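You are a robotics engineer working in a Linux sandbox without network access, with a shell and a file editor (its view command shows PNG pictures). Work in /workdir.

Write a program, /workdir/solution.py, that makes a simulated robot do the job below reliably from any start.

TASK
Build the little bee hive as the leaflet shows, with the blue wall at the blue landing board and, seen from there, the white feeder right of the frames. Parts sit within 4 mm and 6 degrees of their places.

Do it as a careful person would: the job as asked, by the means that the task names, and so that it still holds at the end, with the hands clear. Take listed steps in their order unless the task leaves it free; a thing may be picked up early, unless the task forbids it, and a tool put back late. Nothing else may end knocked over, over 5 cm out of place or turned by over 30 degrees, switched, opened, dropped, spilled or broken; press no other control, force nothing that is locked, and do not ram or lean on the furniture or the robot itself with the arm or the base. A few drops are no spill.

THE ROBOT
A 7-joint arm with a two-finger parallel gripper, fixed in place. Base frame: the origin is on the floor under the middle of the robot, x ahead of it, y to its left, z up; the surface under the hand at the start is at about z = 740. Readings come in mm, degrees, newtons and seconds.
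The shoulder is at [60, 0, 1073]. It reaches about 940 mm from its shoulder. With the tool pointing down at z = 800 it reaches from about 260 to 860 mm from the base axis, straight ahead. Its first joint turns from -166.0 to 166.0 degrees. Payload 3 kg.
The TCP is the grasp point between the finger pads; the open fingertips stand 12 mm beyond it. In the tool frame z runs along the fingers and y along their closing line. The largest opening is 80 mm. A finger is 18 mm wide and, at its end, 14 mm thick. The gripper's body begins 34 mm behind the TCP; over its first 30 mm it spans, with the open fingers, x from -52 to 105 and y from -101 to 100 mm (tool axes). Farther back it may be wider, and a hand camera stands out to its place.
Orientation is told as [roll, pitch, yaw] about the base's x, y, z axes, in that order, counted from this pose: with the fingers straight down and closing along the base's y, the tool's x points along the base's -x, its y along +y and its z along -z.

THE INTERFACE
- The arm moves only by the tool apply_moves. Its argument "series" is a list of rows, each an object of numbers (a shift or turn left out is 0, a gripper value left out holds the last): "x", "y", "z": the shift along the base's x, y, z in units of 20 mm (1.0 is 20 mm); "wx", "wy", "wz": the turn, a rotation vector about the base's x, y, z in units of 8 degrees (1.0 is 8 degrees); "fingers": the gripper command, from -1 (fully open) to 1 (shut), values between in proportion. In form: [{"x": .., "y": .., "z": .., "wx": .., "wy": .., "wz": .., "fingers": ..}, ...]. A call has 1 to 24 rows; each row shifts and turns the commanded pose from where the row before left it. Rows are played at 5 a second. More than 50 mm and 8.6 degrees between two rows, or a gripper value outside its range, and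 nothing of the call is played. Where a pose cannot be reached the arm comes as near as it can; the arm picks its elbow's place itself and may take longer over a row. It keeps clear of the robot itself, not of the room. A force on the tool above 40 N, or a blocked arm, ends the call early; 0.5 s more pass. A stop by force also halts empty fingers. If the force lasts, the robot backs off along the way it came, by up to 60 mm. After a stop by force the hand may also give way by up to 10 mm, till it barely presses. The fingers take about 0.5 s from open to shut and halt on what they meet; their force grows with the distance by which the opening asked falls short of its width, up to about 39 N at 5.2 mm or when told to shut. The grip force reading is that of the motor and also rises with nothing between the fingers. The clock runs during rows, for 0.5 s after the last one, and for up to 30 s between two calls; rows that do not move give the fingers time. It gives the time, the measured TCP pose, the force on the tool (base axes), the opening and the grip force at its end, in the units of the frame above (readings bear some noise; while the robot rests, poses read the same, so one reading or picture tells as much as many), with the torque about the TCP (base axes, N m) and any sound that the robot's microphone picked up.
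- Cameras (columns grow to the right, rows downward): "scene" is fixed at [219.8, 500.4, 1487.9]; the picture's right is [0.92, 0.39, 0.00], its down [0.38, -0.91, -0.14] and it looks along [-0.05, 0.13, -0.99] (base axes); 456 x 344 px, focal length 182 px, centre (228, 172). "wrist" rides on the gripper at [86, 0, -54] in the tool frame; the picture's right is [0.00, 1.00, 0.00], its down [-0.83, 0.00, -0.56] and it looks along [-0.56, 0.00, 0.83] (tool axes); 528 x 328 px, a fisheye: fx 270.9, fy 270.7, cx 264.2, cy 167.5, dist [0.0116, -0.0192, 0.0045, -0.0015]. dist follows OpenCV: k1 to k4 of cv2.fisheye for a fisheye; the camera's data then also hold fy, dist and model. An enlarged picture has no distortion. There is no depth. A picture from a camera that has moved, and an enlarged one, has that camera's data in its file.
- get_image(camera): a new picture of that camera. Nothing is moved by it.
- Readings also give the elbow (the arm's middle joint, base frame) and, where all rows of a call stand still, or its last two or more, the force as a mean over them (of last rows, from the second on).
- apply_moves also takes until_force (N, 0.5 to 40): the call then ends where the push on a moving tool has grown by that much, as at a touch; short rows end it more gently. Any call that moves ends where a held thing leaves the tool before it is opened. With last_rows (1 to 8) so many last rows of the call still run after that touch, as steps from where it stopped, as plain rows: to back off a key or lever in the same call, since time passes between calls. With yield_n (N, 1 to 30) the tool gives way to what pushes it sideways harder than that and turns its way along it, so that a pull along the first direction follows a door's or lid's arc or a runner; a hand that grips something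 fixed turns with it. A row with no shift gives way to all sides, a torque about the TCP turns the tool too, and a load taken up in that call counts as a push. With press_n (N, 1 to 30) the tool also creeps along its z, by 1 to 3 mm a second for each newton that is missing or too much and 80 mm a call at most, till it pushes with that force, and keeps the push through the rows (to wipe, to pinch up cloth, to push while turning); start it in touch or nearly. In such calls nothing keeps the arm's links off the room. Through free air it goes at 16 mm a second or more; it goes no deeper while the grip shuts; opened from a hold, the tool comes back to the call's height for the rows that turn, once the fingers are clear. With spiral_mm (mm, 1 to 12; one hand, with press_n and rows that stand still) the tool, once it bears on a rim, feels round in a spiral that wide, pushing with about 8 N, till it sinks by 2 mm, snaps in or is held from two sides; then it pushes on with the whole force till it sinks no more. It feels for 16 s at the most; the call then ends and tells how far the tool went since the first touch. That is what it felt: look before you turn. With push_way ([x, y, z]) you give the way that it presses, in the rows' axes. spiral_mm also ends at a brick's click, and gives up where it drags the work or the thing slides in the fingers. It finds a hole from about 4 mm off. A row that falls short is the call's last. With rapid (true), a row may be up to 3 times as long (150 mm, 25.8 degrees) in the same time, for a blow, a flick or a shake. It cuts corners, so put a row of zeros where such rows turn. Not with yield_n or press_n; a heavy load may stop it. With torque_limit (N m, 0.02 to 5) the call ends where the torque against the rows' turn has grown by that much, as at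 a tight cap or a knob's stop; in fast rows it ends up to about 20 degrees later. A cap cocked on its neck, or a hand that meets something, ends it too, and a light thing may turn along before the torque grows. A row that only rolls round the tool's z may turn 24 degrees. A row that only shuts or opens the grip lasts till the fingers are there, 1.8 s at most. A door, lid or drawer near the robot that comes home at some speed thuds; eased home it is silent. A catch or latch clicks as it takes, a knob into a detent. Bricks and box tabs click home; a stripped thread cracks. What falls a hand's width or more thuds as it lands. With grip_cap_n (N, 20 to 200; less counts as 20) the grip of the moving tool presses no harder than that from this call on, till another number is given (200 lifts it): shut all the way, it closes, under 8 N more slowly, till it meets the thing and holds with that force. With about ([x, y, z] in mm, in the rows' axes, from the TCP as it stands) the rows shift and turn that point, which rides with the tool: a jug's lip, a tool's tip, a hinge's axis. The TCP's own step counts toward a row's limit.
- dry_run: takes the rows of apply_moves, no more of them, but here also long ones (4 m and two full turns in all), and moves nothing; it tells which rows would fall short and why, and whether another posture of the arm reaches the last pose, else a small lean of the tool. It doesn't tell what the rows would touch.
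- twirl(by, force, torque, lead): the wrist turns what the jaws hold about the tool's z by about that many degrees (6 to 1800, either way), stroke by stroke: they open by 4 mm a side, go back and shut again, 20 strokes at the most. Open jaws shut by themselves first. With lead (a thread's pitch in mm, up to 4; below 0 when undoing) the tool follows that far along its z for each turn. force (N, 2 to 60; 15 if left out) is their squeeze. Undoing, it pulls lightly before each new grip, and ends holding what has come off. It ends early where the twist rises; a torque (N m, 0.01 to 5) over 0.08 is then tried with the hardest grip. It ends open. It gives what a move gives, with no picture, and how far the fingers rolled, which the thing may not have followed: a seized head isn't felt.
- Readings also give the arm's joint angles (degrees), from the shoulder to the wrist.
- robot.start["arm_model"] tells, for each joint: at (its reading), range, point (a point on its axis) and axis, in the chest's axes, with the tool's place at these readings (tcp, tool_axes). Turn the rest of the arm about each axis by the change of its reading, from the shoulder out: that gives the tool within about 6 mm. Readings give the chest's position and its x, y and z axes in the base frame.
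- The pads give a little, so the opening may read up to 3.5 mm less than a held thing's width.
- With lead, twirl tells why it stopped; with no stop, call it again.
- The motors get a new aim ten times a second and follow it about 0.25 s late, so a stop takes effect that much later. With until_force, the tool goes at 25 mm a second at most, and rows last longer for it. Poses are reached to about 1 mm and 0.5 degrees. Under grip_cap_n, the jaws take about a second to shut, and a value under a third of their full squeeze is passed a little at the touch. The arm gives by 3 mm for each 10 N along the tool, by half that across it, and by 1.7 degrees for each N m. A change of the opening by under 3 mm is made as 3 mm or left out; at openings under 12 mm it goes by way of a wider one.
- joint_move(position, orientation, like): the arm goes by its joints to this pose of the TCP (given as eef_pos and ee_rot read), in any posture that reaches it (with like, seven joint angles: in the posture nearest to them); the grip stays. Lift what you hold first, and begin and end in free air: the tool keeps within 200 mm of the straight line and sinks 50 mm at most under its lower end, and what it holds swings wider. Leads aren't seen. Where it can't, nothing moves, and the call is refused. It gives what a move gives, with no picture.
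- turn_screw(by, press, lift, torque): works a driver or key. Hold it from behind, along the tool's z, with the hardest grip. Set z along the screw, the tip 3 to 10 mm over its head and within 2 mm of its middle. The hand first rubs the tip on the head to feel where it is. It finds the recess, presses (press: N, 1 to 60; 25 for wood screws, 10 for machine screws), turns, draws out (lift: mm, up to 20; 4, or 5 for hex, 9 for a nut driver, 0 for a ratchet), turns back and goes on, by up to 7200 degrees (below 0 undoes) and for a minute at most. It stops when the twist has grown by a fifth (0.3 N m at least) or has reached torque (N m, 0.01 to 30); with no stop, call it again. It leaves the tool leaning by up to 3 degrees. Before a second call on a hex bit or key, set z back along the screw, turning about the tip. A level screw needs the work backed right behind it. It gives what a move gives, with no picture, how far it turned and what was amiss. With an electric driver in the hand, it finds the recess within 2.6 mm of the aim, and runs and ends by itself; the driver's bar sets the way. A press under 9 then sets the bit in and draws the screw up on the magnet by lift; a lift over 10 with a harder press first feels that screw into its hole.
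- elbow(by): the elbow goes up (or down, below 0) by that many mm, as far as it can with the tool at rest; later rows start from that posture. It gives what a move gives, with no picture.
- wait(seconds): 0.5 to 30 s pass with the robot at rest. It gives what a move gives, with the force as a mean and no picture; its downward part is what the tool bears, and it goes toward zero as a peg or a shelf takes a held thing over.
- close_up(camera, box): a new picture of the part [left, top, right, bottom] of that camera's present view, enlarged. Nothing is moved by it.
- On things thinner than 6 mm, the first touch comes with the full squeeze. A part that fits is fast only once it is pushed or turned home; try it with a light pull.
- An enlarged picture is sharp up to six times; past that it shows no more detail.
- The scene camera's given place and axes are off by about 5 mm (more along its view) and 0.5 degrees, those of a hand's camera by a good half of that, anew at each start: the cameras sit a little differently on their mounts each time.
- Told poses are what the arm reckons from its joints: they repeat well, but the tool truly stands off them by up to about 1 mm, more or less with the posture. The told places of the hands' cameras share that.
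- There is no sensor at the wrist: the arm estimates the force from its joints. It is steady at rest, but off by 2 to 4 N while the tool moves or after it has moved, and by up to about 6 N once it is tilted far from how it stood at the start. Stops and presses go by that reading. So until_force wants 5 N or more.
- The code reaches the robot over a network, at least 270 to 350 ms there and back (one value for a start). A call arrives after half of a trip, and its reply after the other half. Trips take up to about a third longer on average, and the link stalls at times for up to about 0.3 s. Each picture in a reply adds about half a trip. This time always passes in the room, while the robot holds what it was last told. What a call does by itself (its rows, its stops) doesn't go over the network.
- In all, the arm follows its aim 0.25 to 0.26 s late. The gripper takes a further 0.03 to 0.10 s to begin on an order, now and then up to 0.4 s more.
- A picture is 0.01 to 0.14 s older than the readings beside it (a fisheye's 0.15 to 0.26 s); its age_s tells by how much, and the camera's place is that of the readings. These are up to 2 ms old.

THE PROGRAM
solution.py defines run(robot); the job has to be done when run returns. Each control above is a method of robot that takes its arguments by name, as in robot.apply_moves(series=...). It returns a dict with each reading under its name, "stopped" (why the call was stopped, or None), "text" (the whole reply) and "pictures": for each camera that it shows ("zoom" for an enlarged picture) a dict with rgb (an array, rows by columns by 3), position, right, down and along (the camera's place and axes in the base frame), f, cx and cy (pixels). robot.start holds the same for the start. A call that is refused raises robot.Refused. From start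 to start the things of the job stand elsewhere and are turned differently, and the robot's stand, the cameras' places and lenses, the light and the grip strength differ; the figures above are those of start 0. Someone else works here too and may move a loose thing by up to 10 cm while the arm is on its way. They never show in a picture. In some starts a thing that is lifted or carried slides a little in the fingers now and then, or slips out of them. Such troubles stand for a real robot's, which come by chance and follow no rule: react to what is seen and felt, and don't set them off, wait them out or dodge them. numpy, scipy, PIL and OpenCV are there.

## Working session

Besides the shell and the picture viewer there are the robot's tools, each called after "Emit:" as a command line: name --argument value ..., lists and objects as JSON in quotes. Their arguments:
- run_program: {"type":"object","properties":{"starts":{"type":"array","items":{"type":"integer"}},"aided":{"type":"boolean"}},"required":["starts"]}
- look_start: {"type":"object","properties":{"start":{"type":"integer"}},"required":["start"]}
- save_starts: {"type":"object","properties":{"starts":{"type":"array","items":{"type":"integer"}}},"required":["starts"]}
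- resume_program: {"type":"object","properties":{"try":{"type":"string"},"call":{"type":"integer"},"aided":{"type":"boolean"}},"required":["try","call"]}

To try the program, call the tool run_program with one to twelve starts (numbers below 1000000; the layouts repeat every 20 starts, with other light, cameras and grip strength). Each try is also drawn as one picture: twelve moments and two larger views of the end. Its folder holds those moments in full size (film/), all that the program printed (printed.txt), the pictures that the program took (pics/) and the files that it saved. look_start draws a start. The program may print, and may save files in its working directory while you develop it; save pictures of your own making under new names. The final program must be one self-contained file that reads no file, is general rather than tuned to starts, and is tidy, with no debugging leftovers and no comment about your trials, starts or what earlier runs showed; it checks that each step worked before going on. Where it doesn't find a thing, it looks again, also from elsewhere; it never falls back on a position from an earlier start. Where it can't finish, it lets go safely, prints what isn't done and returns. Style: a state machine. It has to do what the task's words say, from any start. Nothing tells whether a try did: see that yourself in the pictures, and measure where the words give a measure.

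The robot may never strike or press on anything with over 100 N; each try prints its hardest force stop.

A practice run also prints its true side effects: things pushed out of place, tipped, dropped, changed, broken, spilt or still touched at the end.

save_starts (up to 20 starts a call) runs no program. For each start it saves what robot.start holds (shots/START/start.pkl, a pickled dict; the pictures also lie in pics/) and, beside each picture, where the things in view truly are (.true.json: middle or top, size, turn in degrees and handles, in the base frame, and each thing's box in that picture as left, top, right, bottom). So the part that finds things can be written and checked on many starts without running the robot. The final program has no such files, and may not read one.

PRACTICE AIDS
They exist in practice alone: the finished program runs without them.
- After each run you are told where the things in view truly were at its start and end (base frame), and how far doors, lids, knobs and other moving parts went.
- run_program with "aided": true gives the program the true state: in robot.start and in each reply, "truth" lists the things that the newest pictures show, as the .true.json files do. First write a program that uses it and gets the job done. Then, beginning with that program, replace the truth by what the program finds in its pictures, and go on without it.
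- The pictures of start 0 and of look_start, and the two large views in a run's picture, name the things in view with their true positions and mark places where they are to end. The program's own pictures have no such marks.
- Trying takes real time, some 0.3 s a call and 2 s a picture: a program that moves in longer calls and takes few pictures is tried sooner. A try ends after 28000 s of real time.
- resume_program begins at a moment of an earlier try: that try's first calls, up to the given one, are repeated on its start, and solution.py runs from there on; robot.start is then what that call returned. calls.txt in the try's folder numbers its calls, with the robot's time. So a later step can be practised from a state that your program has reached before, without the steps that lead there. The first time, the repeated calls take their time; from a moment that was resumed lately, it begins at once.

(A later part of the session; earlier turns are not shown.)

Emit:
resume_program --try "055_start244" --call 1

```text
start 244: the program ran to its end; ended at 273 s after 101 calls; force stops 0; side effects: none; picture: runs/057_start244/film.png
truly, at the start (base frame, mm): hive floor board middle [438.0, -400.0, 752.0], turned -90.0 degrees; corner post middle [593.0, -310.0, 807.0], turned -90.0 degrees; corner post middle [593.0, -370.0, 807.0], turned 0.0 degrees; corner post middle [593.0, -430.0, 807.0], turned -90.0 degrees; corner post middle [593.0, -490.0, 807.0], turned 0.0 degrees; end wall middle [284.0, -120.0, 798.0], turned -90.0 degrees; end wall middle [330.0, -120.0, 798.0], turned -90.0 degrees; notched wall middle [376.0, -120.0, 798.0], turned -90.0 degrees; entrance wall middle [422.0, -120.0, 798.0], turned -90.0 degrees; comb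 frame middle [553.0, -16.0, 796.0], turned -90.0 degrees; comb frame middle [553.0, -63.0, 796.0], turned -90.0 degrees; comb frame middle [553.0, -110.0, 796.0], turned -90.0 degrees; comb frame middle [553.0, -157.0, 796.0], turned -90.0 degrees; syrup feeder middle [553.0, -204.0, 798.0], turned -90.0 degrees; entrance block middle [308.0, -242.0, 752.0], turned 82.0 degrees; crown board middle [343.0, -697.0, 751.0], turned -100.0 degrees
truly, at the end (base frame, mm): hive floor board middle [438.0, -400.0, 752.0], turned -90.0 degrees; corner post middle [593.0, -310.0, 807.0], turned -90.0 degrees; corner post middle [593.0, -370.0, 807.0], turned 0.0 degrees; corner post middle [593.0, -430.0, 807.0], turned -90.0 degrees; corner post middle [593.0, -490.0, 807.0], turned 0.0 degrees; end wall middle [284.0, -120.0, 798.0], turned -90.0 degrees; end wall middle [330.0, -120.0, 798.0], turned -90.0 degrees; notched wall middle [376.0, -120.0, 798.0], turned -90.0 degrees; entrance wall middle [422.0, -120.0, 798.0], turned -90.0 degrees; comb frame middle [553.0, -16.0, 796.0], turned -90.0 degrees; comb frame middle [553.0, -63.0, 796.0], turned -90.0 degrees; comb frame middle [553.0, -110.0, 796.0], turned -90.0 degrees; comb frame middle [553.0, -157.0, 796.0], turned -90.0 degrees; syrup feeder middle [553.0, -204.0, 798.0], turned -90.0 degrees; entrance block middle [308.0, -242.0, 752.0], turned 82.0 degrees; crown board middle [343.0, -697.0, 751.0], turned -100.0 degrees
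t=272 cpu=92 shots=49
```

```bash
cd /workdir && d=$(ls -d runs/05[6-9]_start244 | tail -1); echo $d; grep -v "STATE\|refused\|leg" $d/notes.txt | tr '\n' '~' | sed 's/~   shot \([0-9]*\)/ #\1/g' | tr '~' '\n' | cut -c1-150
```

```text
runs/057_start244
   shot 0
2 floor 0.87 [439.09,-403.97] #1 #2 #3 #4 #5 #6 #7
29 cal 0.73 [0.88,3.78,4.76] 0.65 [0.87,0.91,0.85,0.74] [438.1,-399.46] -89.96 [1.,1.01,0.99] [0.99,0.99,1.02]
29 hint roof 0.83 [582.22,-707.96] #8 #9
39 examined roof 0.9 [582.24,-709.44,740.] 84.34
39 hint crown board 0.47 [344.31,-696.58] #10 #11
53 examined crown board 0.43 [343.67,-696.8,740.] 80.15
53 hint crown board 0.44 [-27.67,-762.17] #12 #13
65 examined crown board 0.12 [-30.35,-878.74,740.] -0.51 #14
74 hint crown board 0.39 [614.2,-81.42] #15 #16
81 examined crown board 0.07 [737.85,-226.24,740.] 105.06 #17
85 hint crown board 0.43 [346.19,-688.38]
85 examined crown board 0.43 [343.67,-696.8,740.] 80.15 #18 #19
95 examined crown board 0.46 [343.95,-696.88,740.] 80.16 #20
101 hint crown board 0.31 [110.98,-807.28] #21 #22
109 examined crown board 0.1 [86.57,-921.62,740.] 89.31 #23 #24 #25
123 hint crown board 0.36 [614.29,-199.22] #26 #27
130 examined crown board 0.1 [788.51,-286.45,740.] 85.37 #28
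135 hint crown board 0.36 [58.7,-492.52] #29 #30
142 examined crown board 0.15 [52.94,-678.74,740.] 0.16
142 hint blue wall 0.76 [422.31,-119.22] #31 #32
152 examined blue wall 0.86 [422.17,-119.46,746.] 90.01
152 hint notched wall 0.41 [376.2,-83.35] #33 #34
162 examined notched wall 0.81 [376.18,-119.37,746.] 89.91
162 hint end wall 0.42 [552.34,-180.35]
162 examined end wall 0.17 [544.27,-189.27,746.] 0.33 #35 #36
175 examined end wall 0.2 [556.7,-185.16,746.] 0.03
175 hint end wall 0.33 [579.42,-434.13] #37 #38
184 examined end wall 0.15 [573.51,-454.3,746.] 106.12
184 hint end wall 0.31 [552.4,-219.45]
184 examined end wall 0.18 [549.49,-219.95,746.] 0.02 #39 #40
194 examined end wall 0.3 [556.21,-213.34,746.] 0.09
194 hint end wall 0.83 [284.08,-119.28] #41 #42
208 examined end wall 0.75 [284.21,-119.46,746.] 89.67
208 hint end wall 0.83 [330.01,-119.22]
208 examined end wall 0.79 [330.34,-119.19,746.] 90.08
208 hint feeder 0.68 [553.36,-203.5]
208 examined feeder 0.77 [552.75,-203.51,841.4] 0.04
208 hint frame 0.82 [553.33,-156.33]
208 examined frame 0.77 [552.61,-156.5,841.4] -0.01
208 hint frame 0.81 [553.29,-109.31]
208 examined frame 0.63 [553.37,-109.74,841.4] -0.01
208 hint frame 0.58 [553.22,-62.18]
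208 examined frame 0.78 [552.87,-62.65,841.4] 0.
208 hint frame 0.33 [553.32,-14.91] #43 #44
244 examined frame 0.76 [552.87,-15.66,841.4] 0.01
244 hint post 0.84 [593.62,-488.71]
244 examined post 0.73 [593.29,-489.43,764.] 0.42
244 hint post 0.8 [593.29,-309.34]
244 examined post 0.82 [592.91,-309.65,764.] -90.31
244 hint post 0.8 [593.32,-428.81]
244 examined post 0.8 [593.3,-429.6,764.] -90.
244 hint post 0.76 [593.25,-369.07]
244 examined post 0.77 [593.21,-369.72,764.] 0.02
244 hint entrance block 0.77 [308.15,-241.73]
244 examined entrance block 0.81 [307.82,-241.58,740.] 81.68
244 hint plug 0.6 [294.53,-401.51] #45 #46
260 examined plug 0.39 [294.64,-401.66,740.] -0.
260 hint plug 0.48 [299.01,-385.15]
260 examined plug 0.39 [294.63,-401.66,740.] -4.23 #47 #48
272 examined plug 0.78 [294.54,-401.79,740.] -8.47
```

```bash
cd /workdir && cp final_055.py solution.py && python -c "import solution" && wc -l solution.py && diff -rq src src_055; ls runs | tail -30
```

```text
2121 solution.py
044_start226
044_start227
044_start228
044_start229
044_start230
044_start231
044_start232
044_start233
044_start234
044_start235
044_start236
046_start232
050_start232
051_start115
052_start115
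053_start115
054_start115
055_start237
055_start238
055_start239
055_start240
055_start241
055_start242
055_start243
055_start244
055_start245
055_start246
055_start247
055_start252
057_start244
```

```bash
cd /workdir && cat runs/055_start237/printed.txt | head -120; ls runs/055_start237; wc -l src/*.py
```

```text
plug: the arm was stopped: stopped in row 7: the held thing left the tool; the commanded pose is now the measured one
plug: the arm was stopped: stopped in row 9: the held thing left the tool; the commanded pose is now the measured one
plug: the arm was stopped: stopped in row 9: the held thing left the tool; the commanded pose is now the measured one
plug: it is not to be seen
plug: it is not to be seen
plug: it is not to be seen
plug: it is not to be seen
plug: it is not to be seen
plug: it is not to be seen
plug: it is not to be seen
plug: it is not to be seen
plug: it is not to be seen
plug: it is not to be seen
plug: it is not to be seen
Not done: plug, roof
calls.txt
film
film.png
pics
printed.txt
solution.py
   163 src/a_geo.py
    86 src/b_kit.py
   242 src/c_vis.py
   120 src/d_arm.py
   120 src/e_move.py
   326 src/f_find.py
   270 src/g_plan.py
   148 src/h_bench.py
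   675 src/i_build.py
  2150 total
```

```bash
cd /workdir && cat src/i_build.py | sed -n 1,360p
```

```text
# ---------------------------------------------------------------- the state machine

HIGH = TABLE + 285.0                     # the hand stays above this over parts of the table that it does not know
HINT, THERE, SURE = 0.25, 0.38, 0.5      # beliefs: worth a closer look, still in its place, settled
STANCES = [(0, 20), (-65, 4), (65, 4), (0, 52), (0, -5), (0, 32), (-50, 20), (50, 20), (0, 8), (0, 44),
           (180, 20), (180, 4), (0, -18), (-50, 44), (50, 44), (180, 44), (0, 60)]     # turn and pitch of a look
HOPS = 1.7 * np.array([(0, 0), (1, 0), (-1, 0), (0, 1), (0, -1), (0, 0), (1, 1), (-1, -1), (-1, 1), (1, -1),
                       (0, 0), (2, 0), (-2, 0), (0, 2), (0, -2)])     # shifts of the aim after misses, five to a grip
SEATED = 3.2                             # how far from its seat a part may be seen
WALLS = (END_KIND, BACK_KIND, BLUE_KIND)
PATIENCE = 18                            # troubles in one step before the work is given up


def note(*what):
    pass


class Builder:
    """Each state is a method that returns the next state."""

    def __init__(self, robot):
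        self.robot, self.arm, self.bench = robot, Arm(robot), Bench()
        self.kinematics = self.arm.kinematics
        self.todo = leaflet_steps()
        self.lookouts, self.close_ups = [], []
        self.part = self.plan = self.origin = self.aim = None
        self.held = self.looks = None    # the held part's pose in the hand: as it is taken to be, as last seen
        self.aside, self.share = None, 0.0    # the first picture of that look, and how well it fitted
        self.troubles, self.misses = 0, Counter()

    def run(self):
        state = self.find_floor
        while state:
            note("STATE", state.__name__)
            try:
                state = state()
            except (Trouble, self.robot.Refused) as trouble:
                print(f"{self.step.kind.name if self.todo else 'at the end'}: {trouble}")
                self.troubles += 1
                if state == self.withdraw:
                    state = self.report
                else:
                    state = self.recover if self.troubles < PATIENCE + 3 else self.withdraw

    @property
    def step(self):
        return self.todo[0]

    @property
    def load(self):
        return [] if self.held is None else [(self.part.kind.shape, self.held)]

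    @property
    def seats(self):
        return [self.bench.floor @ seat for seat in self.step.seats]

    @property
    def goal(self):
        """Where the held part is to go; a seat moves with the floor board."""
        planned = self.plan.place.goal
        if self.plan.purpose != BUILD:
            return planned
        return min(self.seats, key=lambda seat: np.linalg.norm(turn_between(seat, planned)))

    @property
    def sideways(self):
        return self.plan.purpose == BUILD and self.step.way[2] == 0

    # ---- getting about

    def lack(self, level):
        return level - heights(outfit(self.arm.hand, self.arm.gap, self.load))[0]

    def rise(self, level):
        """Lifts the hand and its load to the level: straight up, and where the arm cannot do so, by its joints."""
        arm = self.arm
        if self.lack(level) > 6:
            arm.play(arm.rows(arm.hand, shifted(arm.hand, self.lack(level) * UP), 30.0, 7.0))
        for share in (0, 0.2, 0.4):
            if self.lack(level) > 40:
                outward = arm.hand[:3, 3] * [1, 1, 0]
                target = shifted(arm.hand, self.lack(level) * UP + share * (520 * unit(outward) - outward))
                postures = [q for q in self.kinematics.solutions(target) if np.abs(q - arm.joints).max() < 40]
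                if postures:
                    note("unbend", share, arm.joints)
                    costs = [np.abs(q - arm.joints).max() / 10 + self.kinematics.cost(q) for q in postures]
                    arm.jump(target, postures[np.argmin(costs)])

    def travel(self, target, joints):
        """Goes over the things on the table to a pose that is above them all, and tells whether it got there."""
        shift, turn = self.arm.off(target)
        skyline = self.bench.skyline(self.part)
        if (self.lack(skyline) < 0 and shift < 150 and turn < 20 and np.abs(joints - self.arm.joints).max() < 40
                and self.arm.can_follow([target])):
            self.arm.follow([target])
            return True
        self.rise(skyline + 55)
        self.check_hold()
        if self.lack(skyline) > 0:
            raise Trouble("the arm does not get clear of the table")
        return self.arm.cross(target, joints, self.load)

    def go_to(self, hand):
        """Travels to a pose if that is easy to reach, and tells whether it did."""
        cost, joints = self.kinematics.follow([hand])
        return cost < 3 and self.travel(hand, joints[0])

    def looks_at(self, point, radius=None):
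        """Pictures of a place from high up, each from another side, enlarged to the radius if one is given."""
        azimuth, level = self.kinematics.azimuth(point), max(HIGH, self.bench.skyline() + 60)
        around, stands, taken = point + ring(12, 0, 8), [], []
        for turn, pitch in STANCES:
            hands = (self.arm.viewpoint(point, distance, azimuth + turn, pitch) for distance in range(250, 990, 15))
            stands.append(next(T for T in hands if heights(outfit(T, 80))[0] > level))
        for hand in sorted(stands, key=lambda T: self.bench.hidden((T @ self.arm.camera)[:3, 3], around) > 0.6):
            along = (hand @ self.arm.camera)[:3, 2]
            if all(along @ other < 0.945 for other in taken) and self.go_to(hand):
                taken.append(along)
                yield self.arm.shoot(radius and point + ring(radius, 0, 8))

    def pictures(self, point, count, radius=None):
        return list(itertools.islice(self.looks_at(point, radius), count))

    def spot(self, azimuth, radius):
        return apply(pose(*self.kinematics.shoulder[:2], TABLE, azimuth), [radius, 0, 0])

    # ---- getting to know the table

    def find_floor(self):
        self.arm.open_to(80)
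        view = self.arm.shoot()
        self.arm.gains = white_balance([view], [apply(T, SHANK) for _, T in fingers(view.hand, 80)], SHANK_TINT)
        scene = [View(self.robot.get_image(camera="scene")["pictures"]["scene"])] * (self.troubles < 2)
        round_trip = (self.pictures(self.spot(azimuth, 560), 1) for azimuth in (60, 20, -20, -60, 100, -100))
        for views in itertools.chain([scene], round_trip):
            for rating, T in locate(views, FLOOR_KIND, self.kinematics.shoulder, 900):
                note("floor", rating, T[:2, 3])
                if rating > THERE:
                    self.bench.floor = T
                    return self.calibrate
        raise Trouble("the floor board is not to be seen")

    def calibrate(self):
        """Looks at the floor board from several sides, which tells how the camera sits and how it tints things."""
        centre = apply(self.bench.floor, BOARD * UP)
        azimuth = self.kinematics.azimuth(centre)
        radius = np.linalg.norm((centre - self.kinematics.shoulder)[:2]) + 75
        self.lookouts = [self.arm.shoot() for turn in (34, -28, 0)
                         if self.go_to(self.arm.viewpoint(self.spot(azimuth + turn, radius), 490, azimuth + turn, 18))]
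        found = locate(self.lookouts[-1:], FLOOR_KIND, centre, 250)
        if not found or found[0][0] < HINT:
            raise Trouble("the floor board is not where it seemed to be")
        floor = found[0][1]
        near = [self.arm.shoot(apply(floor, 1.1 * FLOOR.corners))
                for turn, pitch, distance in ((-80, 5, 330), (0, 34, 300), (80, 5, 330), (0, 0, 300))
                if self.go_to(self.arm.viewpoint(apply(floor, BOARD * UP), distance, azimuth + turn, pitch))]
        mount, sag, floor = calibrate(self.lookouts + near, floor)
        gains = white_balance(self.lookouts + near, [apply(floor, p) for _, p in FLOOR_KIND.spots], FLOOR_TINT)
        for view in self.lookouts + near:
            view.balance(gains)
        beliefs = [belief([view], FLOOR_KIND, floor) for view in near]
        note("cal", found[0][0], mount[:3, 3], sag, beliefs, floor[:2, 3], yaw_of(floor), self.arm.gains, gains)
        if len(near) < 2 or min(beliefs) < SURE:
            raise Trouble("the pictures of the floor board do not agree")
        self.arm.mount, self.arm.sag, self.arm.gains, self.bench.floor = mount, sag, gains, floor
        return self.survey

    def survey(self):
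        for kind, count in KIT.items():
            if len(self.bench.of(kind)) < count:
                self.find(kind, count)
        self.bench.take_stock()
        self.lookouts, self.troubles = [], 0
        return self.choose

    def places(self):
        """Places on the table around the floor board."""
        azimuth = self.kinematics.azimuth(self.bench.floor[:3, 3])
        return [self.spot(azimuth + turn, radius) for turn, radius in
                ((25, 360), (-15, 400), (-25, 780), (25, 720), (0, 700), (55, 500), (-50, 560))]

    def sights(self):
        """Sets of pictures to search: those at hand, then new ones from more and more places."""
        yield self.lookouts
        yield from (views for _, views in self.close_ups[::-1])
        yield from (self.pictures(place, 1) for place in self.places())

    def find(self, kind, count):
        """Searches until count parts of the kind are known that stand as they should, and tells whether they are."""
        bench, doubted = self.bench, []
        for views in self.sights():
            missing = count - len(bench.of(kind))
            for rating, T in locate(views, kind, bench.floor[:3, 3], 680, bench.things(), missing + 1):
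                if rating > HINT and not any(alike(kind, T, U, 8) for U in doubted):
                    doubted.append(T)
                    note("hint", kind.name, rating, T[:2, 3])
                    self.examine(kind, T)
                    if len(bench.of(kind)) >= count:
                        return True
        return False

    def examine(self, kind, T):
        """Looks closer, from two sides, at what may be a part, and notes it if it is one."""
        bench, centre = self.bench, apply(T, kind.shape.centre)
        at_hand = [views for point, views in self.close_ups
                   if np.linalg.norm((point - centre)[:2]) + kind.shape.radius < 165]
        for views in at_hand[-1:] + [None]:
            if views is None:
                views = self.pictures(centre, 2, max(kind.shape.radius + 30, 130))
                self.close_ups.append((centre, views))
            if len(views) < 2:
                continue
            fits = [bench.sight_part(views, kind, T)]
            if fits[0][1] < 0.65:
                fits += [bench.sight_part(views, kind, guess)
                         for _, guess in locate(views, kind, centre, kind.shape.radius + 20, bench.things())]
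            U, rating = max(fits, key=lambda fit: fit[1])
            note("examined", kind.name, rating, U[:3, 3], yaw_of(U))
            if rating > SURE and not overlaps(kind.shape, U, bench.things()):
                return bench.loose.append(Part(kind, U))

    # ---- taking a part

    def choose(self):
        """Picks the part for the next step, and plans how to move it."""
        step, bench = self.step, self.bench
        self.part, self.close_ups = None, []
        if self.troubles >= PATIENCE:
            return self.withdraw
        if not bench.of(step.kind) and not self.find(step.kind, 1):
            raise Trouble("it is not to be seen")
        for fallen, method in itertools.product((True, False), (self.direct_plan, self.indirect_plan)):
            plans = [(method(part), part) for part in bench.of(step.kind) if part.fallen == fallen]
            if any(plan for plan, _ in plans):
                self.plan, self.part = min((p for p in plans if p[0]), key=lambda p: p[0].pick.cost + p[0].place.cost)
                note("plan", step.kind.name, self.plan.purpose, self.plan.pick.cost, self.plan.place.cost, self.plan.pick.grip.hand[:3, 3], tilt_of(self.plan.pick.grip.hand), self.plan.place.drop)
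                self.troubles += 0.5 * (self.plan.purpose != BUILD)
                return self.approach
        self.part = max(bench.of(step.kind), key=lambda part: part.fallen)
        self.troubles += 1
        raise Trouble("there is no way to move it")

    def direct_plan(self, part):
        return self.bench.planner(self.kinematics, part).plan(self.step, part.T, self.seats, part.banned)

    def indirect_plan(self, part):
        """A plan that first brings the part to where it can be taken better, or that pushes it into place."""
        step, bench, planner = self.step, self.bench, self.bench.planner(self.kinematics, part)
        flat, seat = on_table(part.kind.shape, part.T) is not None, self.seated(part.T, 12)
        return (seat is not None and part.kind in HANGING and planner.nudge(part.kind.shape, part.T, seat)
                or flat and planner.slide(step, part.T, self.seats, bench.ground, part.banned)
                or self.set_down_plan(part, planner)
                or seat is None and planner.drag(step, part.T, bench.ground))

    def set_down_plan(self, part, planner):
        """A plan to set the part down elsewhere. The round plug, on its head, may be taken as turned any way."""
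        berths = self.bench.berths(part, self.step.lies)
        for turn in [45] * 8 if part.kind is PLUG_KIND and tilt_of(part.T) > 150 else [0]:
            part.T = part.T @ pose(yaw=turn)
            plan = planner.set_down(self.step, part.T, self.seats, berths, part.banned)
            if plan:
                return plan
        return None

    def still_there(self):
        """Fits the part to a new picture. Returns how far it is from where it was taken to be, or None."""
        part = self.part
        view = self.arm.shoot(apply(part.T, part.kind.shape.centre) + ring(part.kind.shape.radius + 20, 0, 8))
        if len(view.edges(part.kind.shape, part.T, self.bench.things(part))[0]) < 30:
            return 0.0
        T = self.bench.sight_part([view], part.kind, part.T, part)[0]
        rating = self.bench.confirms([view], part, T)
        note("there", rating, apply(inv(part.T), T[:3, 3]), yaw_of(inv(part.T) @ T))
        if rating < THERE:
            return None
        way, part.T = separation(part.kind.shape, T, part.T), T
        return way

    def approach(self):
        """Goes above the part and then near it, checking each time that it is still where it was."""
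        arm, part, pick = self.arm, self.part, self.plan.pick
        hand, clear, top = pick.route.path
        if arm.gap < 70:
            arm.open_to(80)
        onward = self.plan.place.route.path[1:] if self.plan.purpose in (SLIDE, DRAG, NUDGE) else []
        if not (self.travel(top, pick.route.joints) and arm.can_follow([clear, hand, *onward])):
            part.banned.append(pick.grip)
            self.troubles += 0.5
            note("banned")
            return self.choose
        for near in (False, True):
            between_pads = unit(UP - hand[2, 1] * hand[:3, 1])
            arm.follow([shifted(part.T @ pick.grip.hand, 45 * between_pads) if near else clear])
            way = self.still_there()
            if way is None or way > 5:
                print(f"{part.kind.name}: it has moved")
                self.troubles += 0.5
                arm.follow([clear, top])
                return self.search if way is None else self.choose
        return {DRAG: self.drag, NUDGE: self.nudge}.get(self.plan.purpose, self.grasp)

    def take_hold(self):
        """Shuts the fingers on the part and tells whether they hold it. If not, they open again."""
        arm, pick = self.arm, self.plan.pick
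        hand = self.part.T @ pick.grip.hand
        arm.open_to(pick.opening)
        met = arm.glide(hand, 5.0, until_force=10)
        if not met:
            arm.settle(hand)
            arm.open_to(0)
        note("gap", met, arm.gap, arm.off(hand), arm.reading["ft_force"])
        if met or abs(arm.gap - pick.grip.width) > 4:
            print(f"{self.part.kind.name}: the fingers did not get hold of it")
            self.troubles += 1
            arm.open_to(pick.opening)
            return False
        self.held = self.looks = inv(pick.grip.hand)
        return True

    def grasp(self):
        if not self.take_hold():
            self.arm.follow(self.plan.pick.route.path[1:], 15.0)
            return self.search
        self.origin = self.part.T
        return self.slide if self.plan.purpose == SLIDE else self.lift

    def slide(self):
        path = self.plan.place.route.path
        self.arm.follow(path[1:-2], 12.0)
        T = self.arm.hand @ self.held
        self.part.T = slid(self.origin, [*(T - self.origin)[:2, 3], yaw_of(T @ inv(self.origin))])
        self.arm.open_to(self.plan.pick.opening)
        self.held = None
        self.arm.follow(path[-2:])
        self.part.banned = []
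        return self.choose

    def drag(self):
        """Presses the shut fingers on the part and draws it along."""
        arm, path = self.arm, self.plan.place.route.path
        shift = path[-3][:3, 3] - path[0][:3, 3]
        arm.open_to(0)
        arm.glide(shifted(self.part.T @ self.plan.pick.grip.hand, -8 * UP), 2.5, until_force=6)
        arm.glide(shifted(arm.hand, -2.5 * UP), 2.0)
        arm.glide(shifted(arm.hand, shift), 4.0)
        note("dragged", shift, arm.reading["ft_force"])
        arm.follow([shifted(arm.hand, 20 * UP), *path[-2:]], 20.0)
        self.part.T = shifted(self.part.T, shift)
        return self.search

    def nudge(self):
        """Pushes a part that hangs off centre along its notches, with the shut fingers."""
        arm, path = self.arm, self.plan.place.route.path
        print(f"{self.part.kind.name}: it hangs off centre")
        arm.open_to(0)
        if not arm.glide(path[0], 5.0, until_force=8):
            arm.settle(path[0])
            arm.glide(path[-3], 2.0, until_force=8)
```

```bash
cd /workdir && cat src/i_build.py | sed -n 360,680p
```

```text
            arm.glide(path[-3], 2.0, until_force=8)
            note("nudged", arm.off(path[-3]), arm.reading["ft_force"])
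            arm.follow([path[0]], 8.0)
        arm.follow(self.plan.pick.route.path[1:], 15.0)
        self.part.T = self.plan.place.goal
        return self.search

    # ---- bringing it to its place

    def holding(self):
        return abs(self.arm.gap - self.plan.pick.grip.width) < 5

    def check_hold(self):
        if self.held is not None and not self.holding():
            raise Trouble("it slipped out of the fingers")

    def lift(self):
        """Lifts the part. One that sticks in a sideways seat is drawn out first."""
        arm, step, seat = self.arm, self.step, self.seats[0]
        if step.way[2] == 0 and np.linalg.norm((self.part.T - seat)[:3, 3]) < step.depth + 8:
            arm.follow([shifted(arm.hand, -(step.depth + 4) * seat[:3, :3] @ step.way + 0.5 * UP)], 4.0)
        arm.follow([shifted(arm.hand, 20 * UP)], 7.0)
        arm.follow(self.plan.pick.route.path[1:], 25.0)
        self.check_hold()
        return self.carry

    def carry(self):
        arm, route = self.arm, self.plan.place.route
        self.part.T = arm.hand @ self.held
        if not (self.travel(route.path[-1], route.joints) and arm.can_follow(route.path[-2::-1])):
            self.part.banned.append(self.plan.pick.grip)
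            raise Trouble("the arm cannot reach its place")
        return self.align

    def sight_held(self, view):
        """Fits the held part to a picture, and tells whether it has moved in the fingers since the last look.

        A slide is made up for if it is more than the camera's error. An end wall shows too little to tell its slide.
        """
        shape, plain = self.part.kind.shape, self.part.kind is not END_KIND
        self.check_hold()
        looks, share = fit_in_hand(view.in_hand(self.aside), shape, self.looks, -view.hand[2, :3], search=plain)
        moved = share < self.share - 0.18 or (plain and separation(shape, self.looks, looks) > 5)
        foot = shape.corners[:, 2].min() * UP
        shift = apply(inv(self.held) @ looks, foot) - foot
        turn = np.linalg.norm(turn_between(self.held, looks))
        beside = [0, looks[1, 3] - self.held[1, 3], 0]
        note("held", share, shift, turn, moved)
        self.share = share
        if share > 0.5:
            self.looks = looks if plain else shifted(self.held, beside)
        if share > 0.5 and plain:
            if np.linalg.norm(shift[:2]) > 3.5 or turn * shape.radius > 210:
                self.held = shifted(looks, np.negative(beside))
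            elif abs(shift[2]) > 3.5:
                self.held = self.held @ pose(z=shift[2])
        self.part.T = view.hand @ self.held
        return moved

    def sight_hive(self, views):
        """Fits the hive to the pictures, as far as they show it, and tells how far it has moved."""
        bench, before = self.bench, self.bench.floor
        if not bench.shows_hive(views):
            return 0.0
        for span in (0, 125):
            floor, rating = bench.sight_hive(views, span)
            note("hive", span, rating, (inv(before) @ floor)[:2, 3], yaw_of(inv(before) @ floor))
            way = separation(FLOOR, before, floor)
            if rating > (THERE if way < 4 else SURE):
                bench.floor = floor
                return way
        raise Trouble("the hive is not where it was")

    def align(self):
        """Brings the part to just before its goal, by what two pictures show of both."""
        arm, building, path = self.arm, self.plan.purpose == BUILD, self.plan.place.route.path
        arm.follow([path[-2], shifted(path[-2], path[-2][:3, :2] @ [8, 6] * [1, 1, 0])])
        self.aside, self.part.T = arm.shoot(), arm.hand @ self.held
        if building and self.sight_hive([self.aside]) > 10:
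            return self.reroute
        near = shifted(self.goal @ inv(self.held),
                       path[1][:3, 3] - path[0][:3, 3] if self.sideways else (self.step.depth + 25) * UP)
        arm.follow([shifted(near, max(path[-2][2, 3] - near[2, 3] - 20, 0) * UP), near], 20.0)
        view = arm.shoot()
        self.sight_held(view)
        if building and self.sight_hive([view]) > 10:
            return self.reroute
        return self.set_before if self.sideways else self.enter

    def reroute(self):
        """Plans the way anew, as the hive has been moved."""
        print("The hive has moved.")
        planner = self.bench.planner(self.kinematics, self.part)
        place = planner.place(self.step, self.plan.pick.grip.width, self.held, self.seats)
        if not place:
            raise Trouble("its place is out of reach with this grip")
        self.plan = self.plan._replace(place=place)
        self.rise(planner.skyline + 55)
        return self.carry

    def stray(self):
        """How far the aim is put off because the held part's foot is seen beside the place it is taken to have.

        A post's peg is in plain view, so its line of sight counts in full.
        """
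        hand, shape = self.arm.hand, self.part.kind.shape
        eye = (hand @ self.arm.camera @ self.arm.mount)[:3, 3]
        taken, seen = (apply(hand @ T, shape.corners[:, 2].min() * UP) - eye for T in (self.held, self.looks))
        plain = shape is POST and tilt_of(hand) < 30
        stray = seen * taken[2] / seen[2] - taken if plain else 0.6 * (seen - taken) * [1, 1, 0]
        note("stray", stray)
        return np.clip(stray, -3, 3)

    def set_before(self):
        """Sets the block down on the floor board, before the entrance."""
        arm, step, seat = self.arm, self.step, self.goal
        T = shifted(seat, seat[:3, :2] @ (HOPS[self.misses[BUILD] % 3] - (step.depth + 2) * step.way[:2]))
        hand = shifted(T @ inv(self.held), -self.stray())
        arm.settle(shifted(hand, 9 * UP))
        arm.glide(shifted(hand, -4 * UP), 1.0, until_force=5)
        note("set", arm.hand[2, 3] - hand[2, 3])
        self.check_hold()
        arm.open_to(self.plan.pick.grip.width + 10)
        self.part.T, self.held = T, None
        self.misses[BUILD] += 1
        return self.push_in

    def push_in(self):
        """Pushes the block home with the fingertips."""
        arm, step, seat = self.arm, self.step, self.goal
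        hand, way = seat @ self.plan.pick.grip.hand, seat[:3, :3] @ step.way
        tips = np.vstack([apply(T, shape.solids[0]) for shape, T in fingers(hand, 0)])
        tips = tips[tips[:, 2] < heights([(step.kind.shape, seat)])[1]]
        home = shifted(hand, ((apply(seat, step.kind.shape.corners) @ way).min() - (tips @ way).max()) * way)
        start = shifted(home, -(step.depth + 5) * way)
        arm.follow([start], 10.0)
        arm.open_to(24)
        arm.settle(start)
        arm.glide(shifted(home, 2.5 * way), 2.0, until_force=8)
        note("pushed", (home[:3, 3] - arm.hand[:3, 3]) @ way, bool(arm.reading["stopped"]), arm.reading["ft_force"])
        arm.follow([shifted(home, -8 * way), shifted(start, 50 * UP)], 15.0)
        arm.open_to(80)
        return self.verify

    def enter(self):
        """Feels the part into the mouth of its seat, after each miss a little to another side."""
        arm, step, goal, drop = self.arm, self.step, self.goal, self.plan.place.drop
        hop = HOPS[self.misses[self.plan.purpose] % len(HOPS)]
        self.aim = shifted(goal @ inv(self.held), goal[:3, :2] @ hop * [1, 1, 0] + drop * UP - self.stray())
        depth = step.depth - drop
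        arm.settle(shifted(self.aim, (depth + 24) * UP))
        stopped = depth > 12 and arm.glide(shifted(self.aim, (depth - 9) * UP), 2.5, until_force=7)
        note("entry", hop, stopped, arm.hand[2, 3] - self.aim[2, 3], arm.reading["ft_force"], arm.reading["torque"])
        stopped = stopped and arm.hand[2, 3] - self.aim[2, 3] > depth - 2
        self.check_hold()
        swung = step.kind in WALLS and self.sight_held(arm.shoot())
        return self.miss if stopped or swung else self.lower

    def lower(self):
        """Lowers the part till it bears on its seat."""
        arm, aim = self.arm, self.aim
        arm.glide(shifted(aim, 4 * UP), 4.0, until_force=12)
        note("slide", bool(arm.reading["stopped"]), arm.hand[2, 3] - aim[2, 3], arm.reading["ft_force"], arm.reading["torque"])
        arm.glide(shifted(aim, -(0 if self.plan.place.drop else 12) * UP), 1.0, until_force=7)
        note("seat", bool(arm.reading["stopped"]), arm.hand[2, 3] - aim[2, 3], arm.reading["ft_force"], arm.reading["torque"])
        self.check_hold()
        return self.miss if arm.hand[2, 3] - aim[2, 3] > max(self.step.depth / 3, 10) else self.release

    def miss(self):
        """Lifts a part that did not go in. After five misses it is put back, or let go if that was being done."""
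        purpose = self.plan.purpose
        self.misses[purpose] += 1
        last = self.misses[purpose] % 5 == 0
        if last and purpose != BUILD:
            return self.release
        self.arm.follow([shifted(self.aim, (self.step.depth + 25) * UP)], 10.0)
        if last:
            raise Trouble("it does not go in")
        return self.align

    def release(self):
        arm, part, width, path = self.arm, self.part, self.plan.pick.grip.width, self.plan.place.route.path
        planner = self.bench.planner(self.kinematics, part)
        arm.open_to(planner.opening(arm.hand, width, (20, 14, 9, 6), 0.7) or width + 3.5)
        part.T, self.held = self.goal, None
        arm.follow([shifted(arm.hand, 20 * UP)], 10.0)
        arm.follow([shifted(arm.hand, (path[-2][2, 3] - arm.hand[2, 3]) * UP)], 25.0)
        arm.open_to(80)
        return self.verify if self.plan.purpose == BUILD else self.search

    # ---- checking it

    def seated(self, T, within=SEATED):
        """The seat in which a part at pose T sits, or None."""
        kind = self.step.kind
        for seat in self.seats:
            D = inv(seat) @ T
            turn = np.linalg.norm(turn_between(seat, T)) if kind.period else tilt_of(D)
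            if np.linalg.norm(apply(D, kind.shape.centre) - kind.shape.centre) < within and turn < 4.5:
                return seat
        return None

    def verify(self):
        """Checks in a picture that the part sits in its seat. The roof hides the hive, but was felt to go over it."""
        bench, part = self.bench, self.part
        views = [self.arm.shoot()]
        self.sight_hive(views)
        part.T = self.goal
        fits = [refine(views, part.kind, part.T @ pose(yaw=turn), bench.things(part), lift=1.5)
                for turn in part.kind.twists]
        rating, T = max(((bench.confirms(views, part, T), T) for T in fits), key=lambda fit: fit[0])
        note("verify", bench.shows_hive(views), rating, (inv(part.T) @ T)[:3, 3], yaw_of(inv(part.T) @ T))
        if rating > SURE and (bench.shows_hive(views) or part.kind is ROOF_KIND):
            if self.off_centre(T):
                part.T = T
                return self.recentre
            if self.seated(T) is not None:
                return self.advance
        return self.search

    def off_centre(self, T):
        """Whether a part at pose T is the roof, down on the hive and worth a shift, as a small offset is at first."""
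        return (self.step.kind is ROOF_KIND and self.plan.purpose == BUILD and self.seated(T, 9) is not None
                and self.seated(T, min(2.4 + 0.4 * self.misses[NUDGE], SEATED)) is None and self.troubles < PATIENCE)

    def recentre(self):
        """Shifts the roof, which has play on the hive, to its place without lifting it off."""
        arm, route, grip = self.arm, self.plan.place.route, self.plan.pick.grip
        print("roof: it sits off centre")
        self.troubles += 1
        self.misses[NUDGE] += 1
        if not self.travel(route.path[-1], route.joints):
            raise Trouble("the arm cannot reach its place")
        arm.follow([route.path[-2], shifted(self.part.T @ grip.hand, 30 * UP)])
        if not self.take_hold():
            return self.search
        self.aim = self.goal @ grip.hand
        arm.follow([shifted(arm.hand, 4 * UP), shifted(self.aim, 7 * UP)], 1.5)
        arm.settle(shifted(self.aim, 7 * UP))
        return self.lower

    def advance(self):
        bench, part = self.bench, self.part
        bench.loose.remove(part)
        bench.add(part.kind.shape, inv(bench.floor) @ part.T)
        self.part, self.troubles, self.misses = None, 0, Counter()
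        self.todo.pop(0)
        return self.choose if self.todo else self.withdraw

    # ---- when things go wrong

    def recover(self):
        bench = self.bench
        if bench.ground is None:
            return self.find_floor if self.troubles < PATIENCE else self.withdraw
        if self.held is not None and self.holding():
            if self.plan.purpose != SLIDE:
                return self.put_back
            self.arm.open_to(self.plan.pick.opening)
        if self.held is not None:
            self.part.T, self.held = self.arm.hand @ self.held, None
            note("dropped from", self.part.T[:3, 3], "rest", self.origin[:3, 3])
        self.rise(bench.skyline(self.part) + 55)
        return self.search if self.part else self.choose

    def put_back(self):
        """Takes the held part back to where it came from, to be taken anew."""
        self.plan = Plan(SET_DOWN, self.plan.pick, Place(0, self.origin, 0, self.plan.pick.route))
        self.rise(self.bench.skyline(self.part) + 55)
        return self.carry

    def search(self):
        """Looks from several sides for the part, which may lie anyhow, and at what stands around it."""
        bench, part = self.bench, self.part
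        last = np.r_[apply(part.T, part.kind.shape.centre)[:2], TABLE + 50]
        self.arm.open_to(80)
        for place, radius in [(last, 170), (last, 300), *((place + 40 * UP, 220) for place in self.places())]:
            views = self.pictures(place, 4, radius)
            rating, T = bench.seek(views, part, place, radius + 40)
            note("seek", rating, *([] if T is None else [T[:3, 3], yaw_of(T), tilt_of(T)]))
            if rating > SURE:
                break
        else:
            bench.loose.remove(part)
            self.part = None
            raise Trouble("it is not to be seen")
        part.T = T
        self.sight_hive(views)
        if self.off_centre(T):
            return self.recentre
        seat = self.seated(T)
        if seat is not None:
            part.T = seat
            return self.advance
        part.fallen = True
        bench.review(views, part)
        self.troubles += 0.5
        return self.choose

    # ---- ends

    def withdraw(self):
        """Sets down what may still be held, and takes the hand clear."""
        if self.held is not None:
            self.arm.glide(shifted(self.arm.hand, -300 * UP), 5.0, until_force=8)
            self.arm.open_to(self.arm.gap + 12)
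            self.held = None
        self.rise(self.bench.skyline() + 80)
        return self.report

    def report(self):
        print("Not done: " + ", ".join(step.kind.name for step in self.todo) if self.todo else "The hive is built.")


def run(robot):
    Builder(robot).run()
```

```bash
cd /workdir && tail -130 runs/055_start237/calls.txt | cut -c1-220; ls runs/055_start237/pics | wc -l
```

```text
801 1495.5 s close_up
802 1499.5 s joint_move
803 1500.0 s close_up
804 1503.0 s joint_move
805 1503.4 s close_up
806 1508.6 s joint_move
807 1509.0 s close_up
808 1512.6 s joint_move
809 1515.8 s joint_move
810 1516.2 s close_up
811 1520.1 s joint_move
812 1520.5 s close_up
813 1523.3 s joint_move
814 1523.7 s close_up
815 1527.3 s joint_move
816 1527.8 s close_up
817 1531.1 s joint_move
818 1531.5 s close_up
819 1533.7 s joint_move
820 1534.1 s close_up
821 1538.5 s joint_move
822 1538.9 s close_up
823 1542.6 s joint_move
824 1545.9 s joint_move
825 1546.2 s close_up
826 1550.3 s joint_move
827 1550.6 s close_up
828 1553.2 s joint_move
829 1553.6 s close_up
830 1557.2 s joint_move
831 1557.6 s close_up
832 1560.9 s joint_move
833 1561.3 s close_up
834 1563.7 s joint_move
835 1564.0 s close_up
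836 1568.4 s joint_move
837 1568.8 s close_up
838 1572.5 s joint_move
839 1575.8 s joint_move
840 1576.2 s close_up
841 1580.2 s joint_move
842 1580.6 s close_up
843 1583.3 s joint_move
844 1583.6 s close_up
845 1587.2 s joint_move
846 1587.6 s close_up
847 1591.1 s joint_move
848 1591.4 s close_up
849 1594.5 s joint_move
850 1594.9 s close_up
851 1600.2 s joint_move
852 1600.6 s close_up
853 1604.3 s joint_move
854 1607.5 s joint_move
855 1607.8 s close_up
856 1611.8 s joint_move
857 1612.2 s close_up
858 1614.9 s joint_move
859 1615.3 s close_up
860 1619.0 s joint_move
861 1619.3 s close_up
862 1623.3 s joint_move
863 1623.7 s close_up
864 1626.7 s joint_move
865 1627.1 s close_up
866 1632.3 s joint_move
867 1632.7 s close_up
868 1636.4 s joint_move
869 1639.5 s joint_move
870 1639.9 s close_up
871 1643.9 s joint_move
872 1644.2 s close_up
873 1647.0 s joint_move
874 1647.4 s close_up
875 1651.0 s joint_move
876 1651.4 s close_up
877 1654.6 s joint_move
878 1655.0 s close_up
879 1658.0 s joint_move
880 1658.4 s close_up
881 1663.6 s joint_move
882 1664.0 s close_up
883 1667.5 s joint_move
884 1670.7 s joint_move
885 1671.0 s close_up
886 1674.9 s joint_move
887 1675.3 s close_up
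888 1678.0 s joint_move
889 1678.4 s close_up
890 1681.9 s joint_move
891 1682.2 s close_up
892 1685.8 s joint_move
893 1686.2 s close_up
894 1688.5 s joint_move
895 1688.9 s close_up
896 1693.4 s joint_move
897 1693.8 s close_up
898 1697.3 s joint_move
899 1700.5 s joint_move
900 1700.9 s close_up
901 1705.0 s joint_move
902 1705.3 s close_up
903 1708.0 s joint_move
904 1708.4 s close_up
905 1711.9 s joint_move
906 1712.3 s close_up
907 1715.6 s joint_move
908 1716.0 s close_up
909 1718.5 s joint_move
910 1718.8 s close_up
911 1723.1 s joint_move
912 1723.4 s close_up
913 1727.1 s joint_move
914 1730.3 s joint_move
915 1730.7 s close_up
916 1734.6 s joint_move
917 1735.0 s close_up
918 1737.9 s joint_move
919 1738.2 s close_up
920 1741.7 s joint_move
921 1742.1 s close_up
922 1745.5 s joint_move
923 1745.9 s close_up
924 1748.2 s joint_move
925 1748.6 s close_up
926 1753.0 s joint_move
927 1753.3 s close_up
928 1756.9 s joint_move
929 1760.1 s joint_move
930 1760.5 s close_up
510
```

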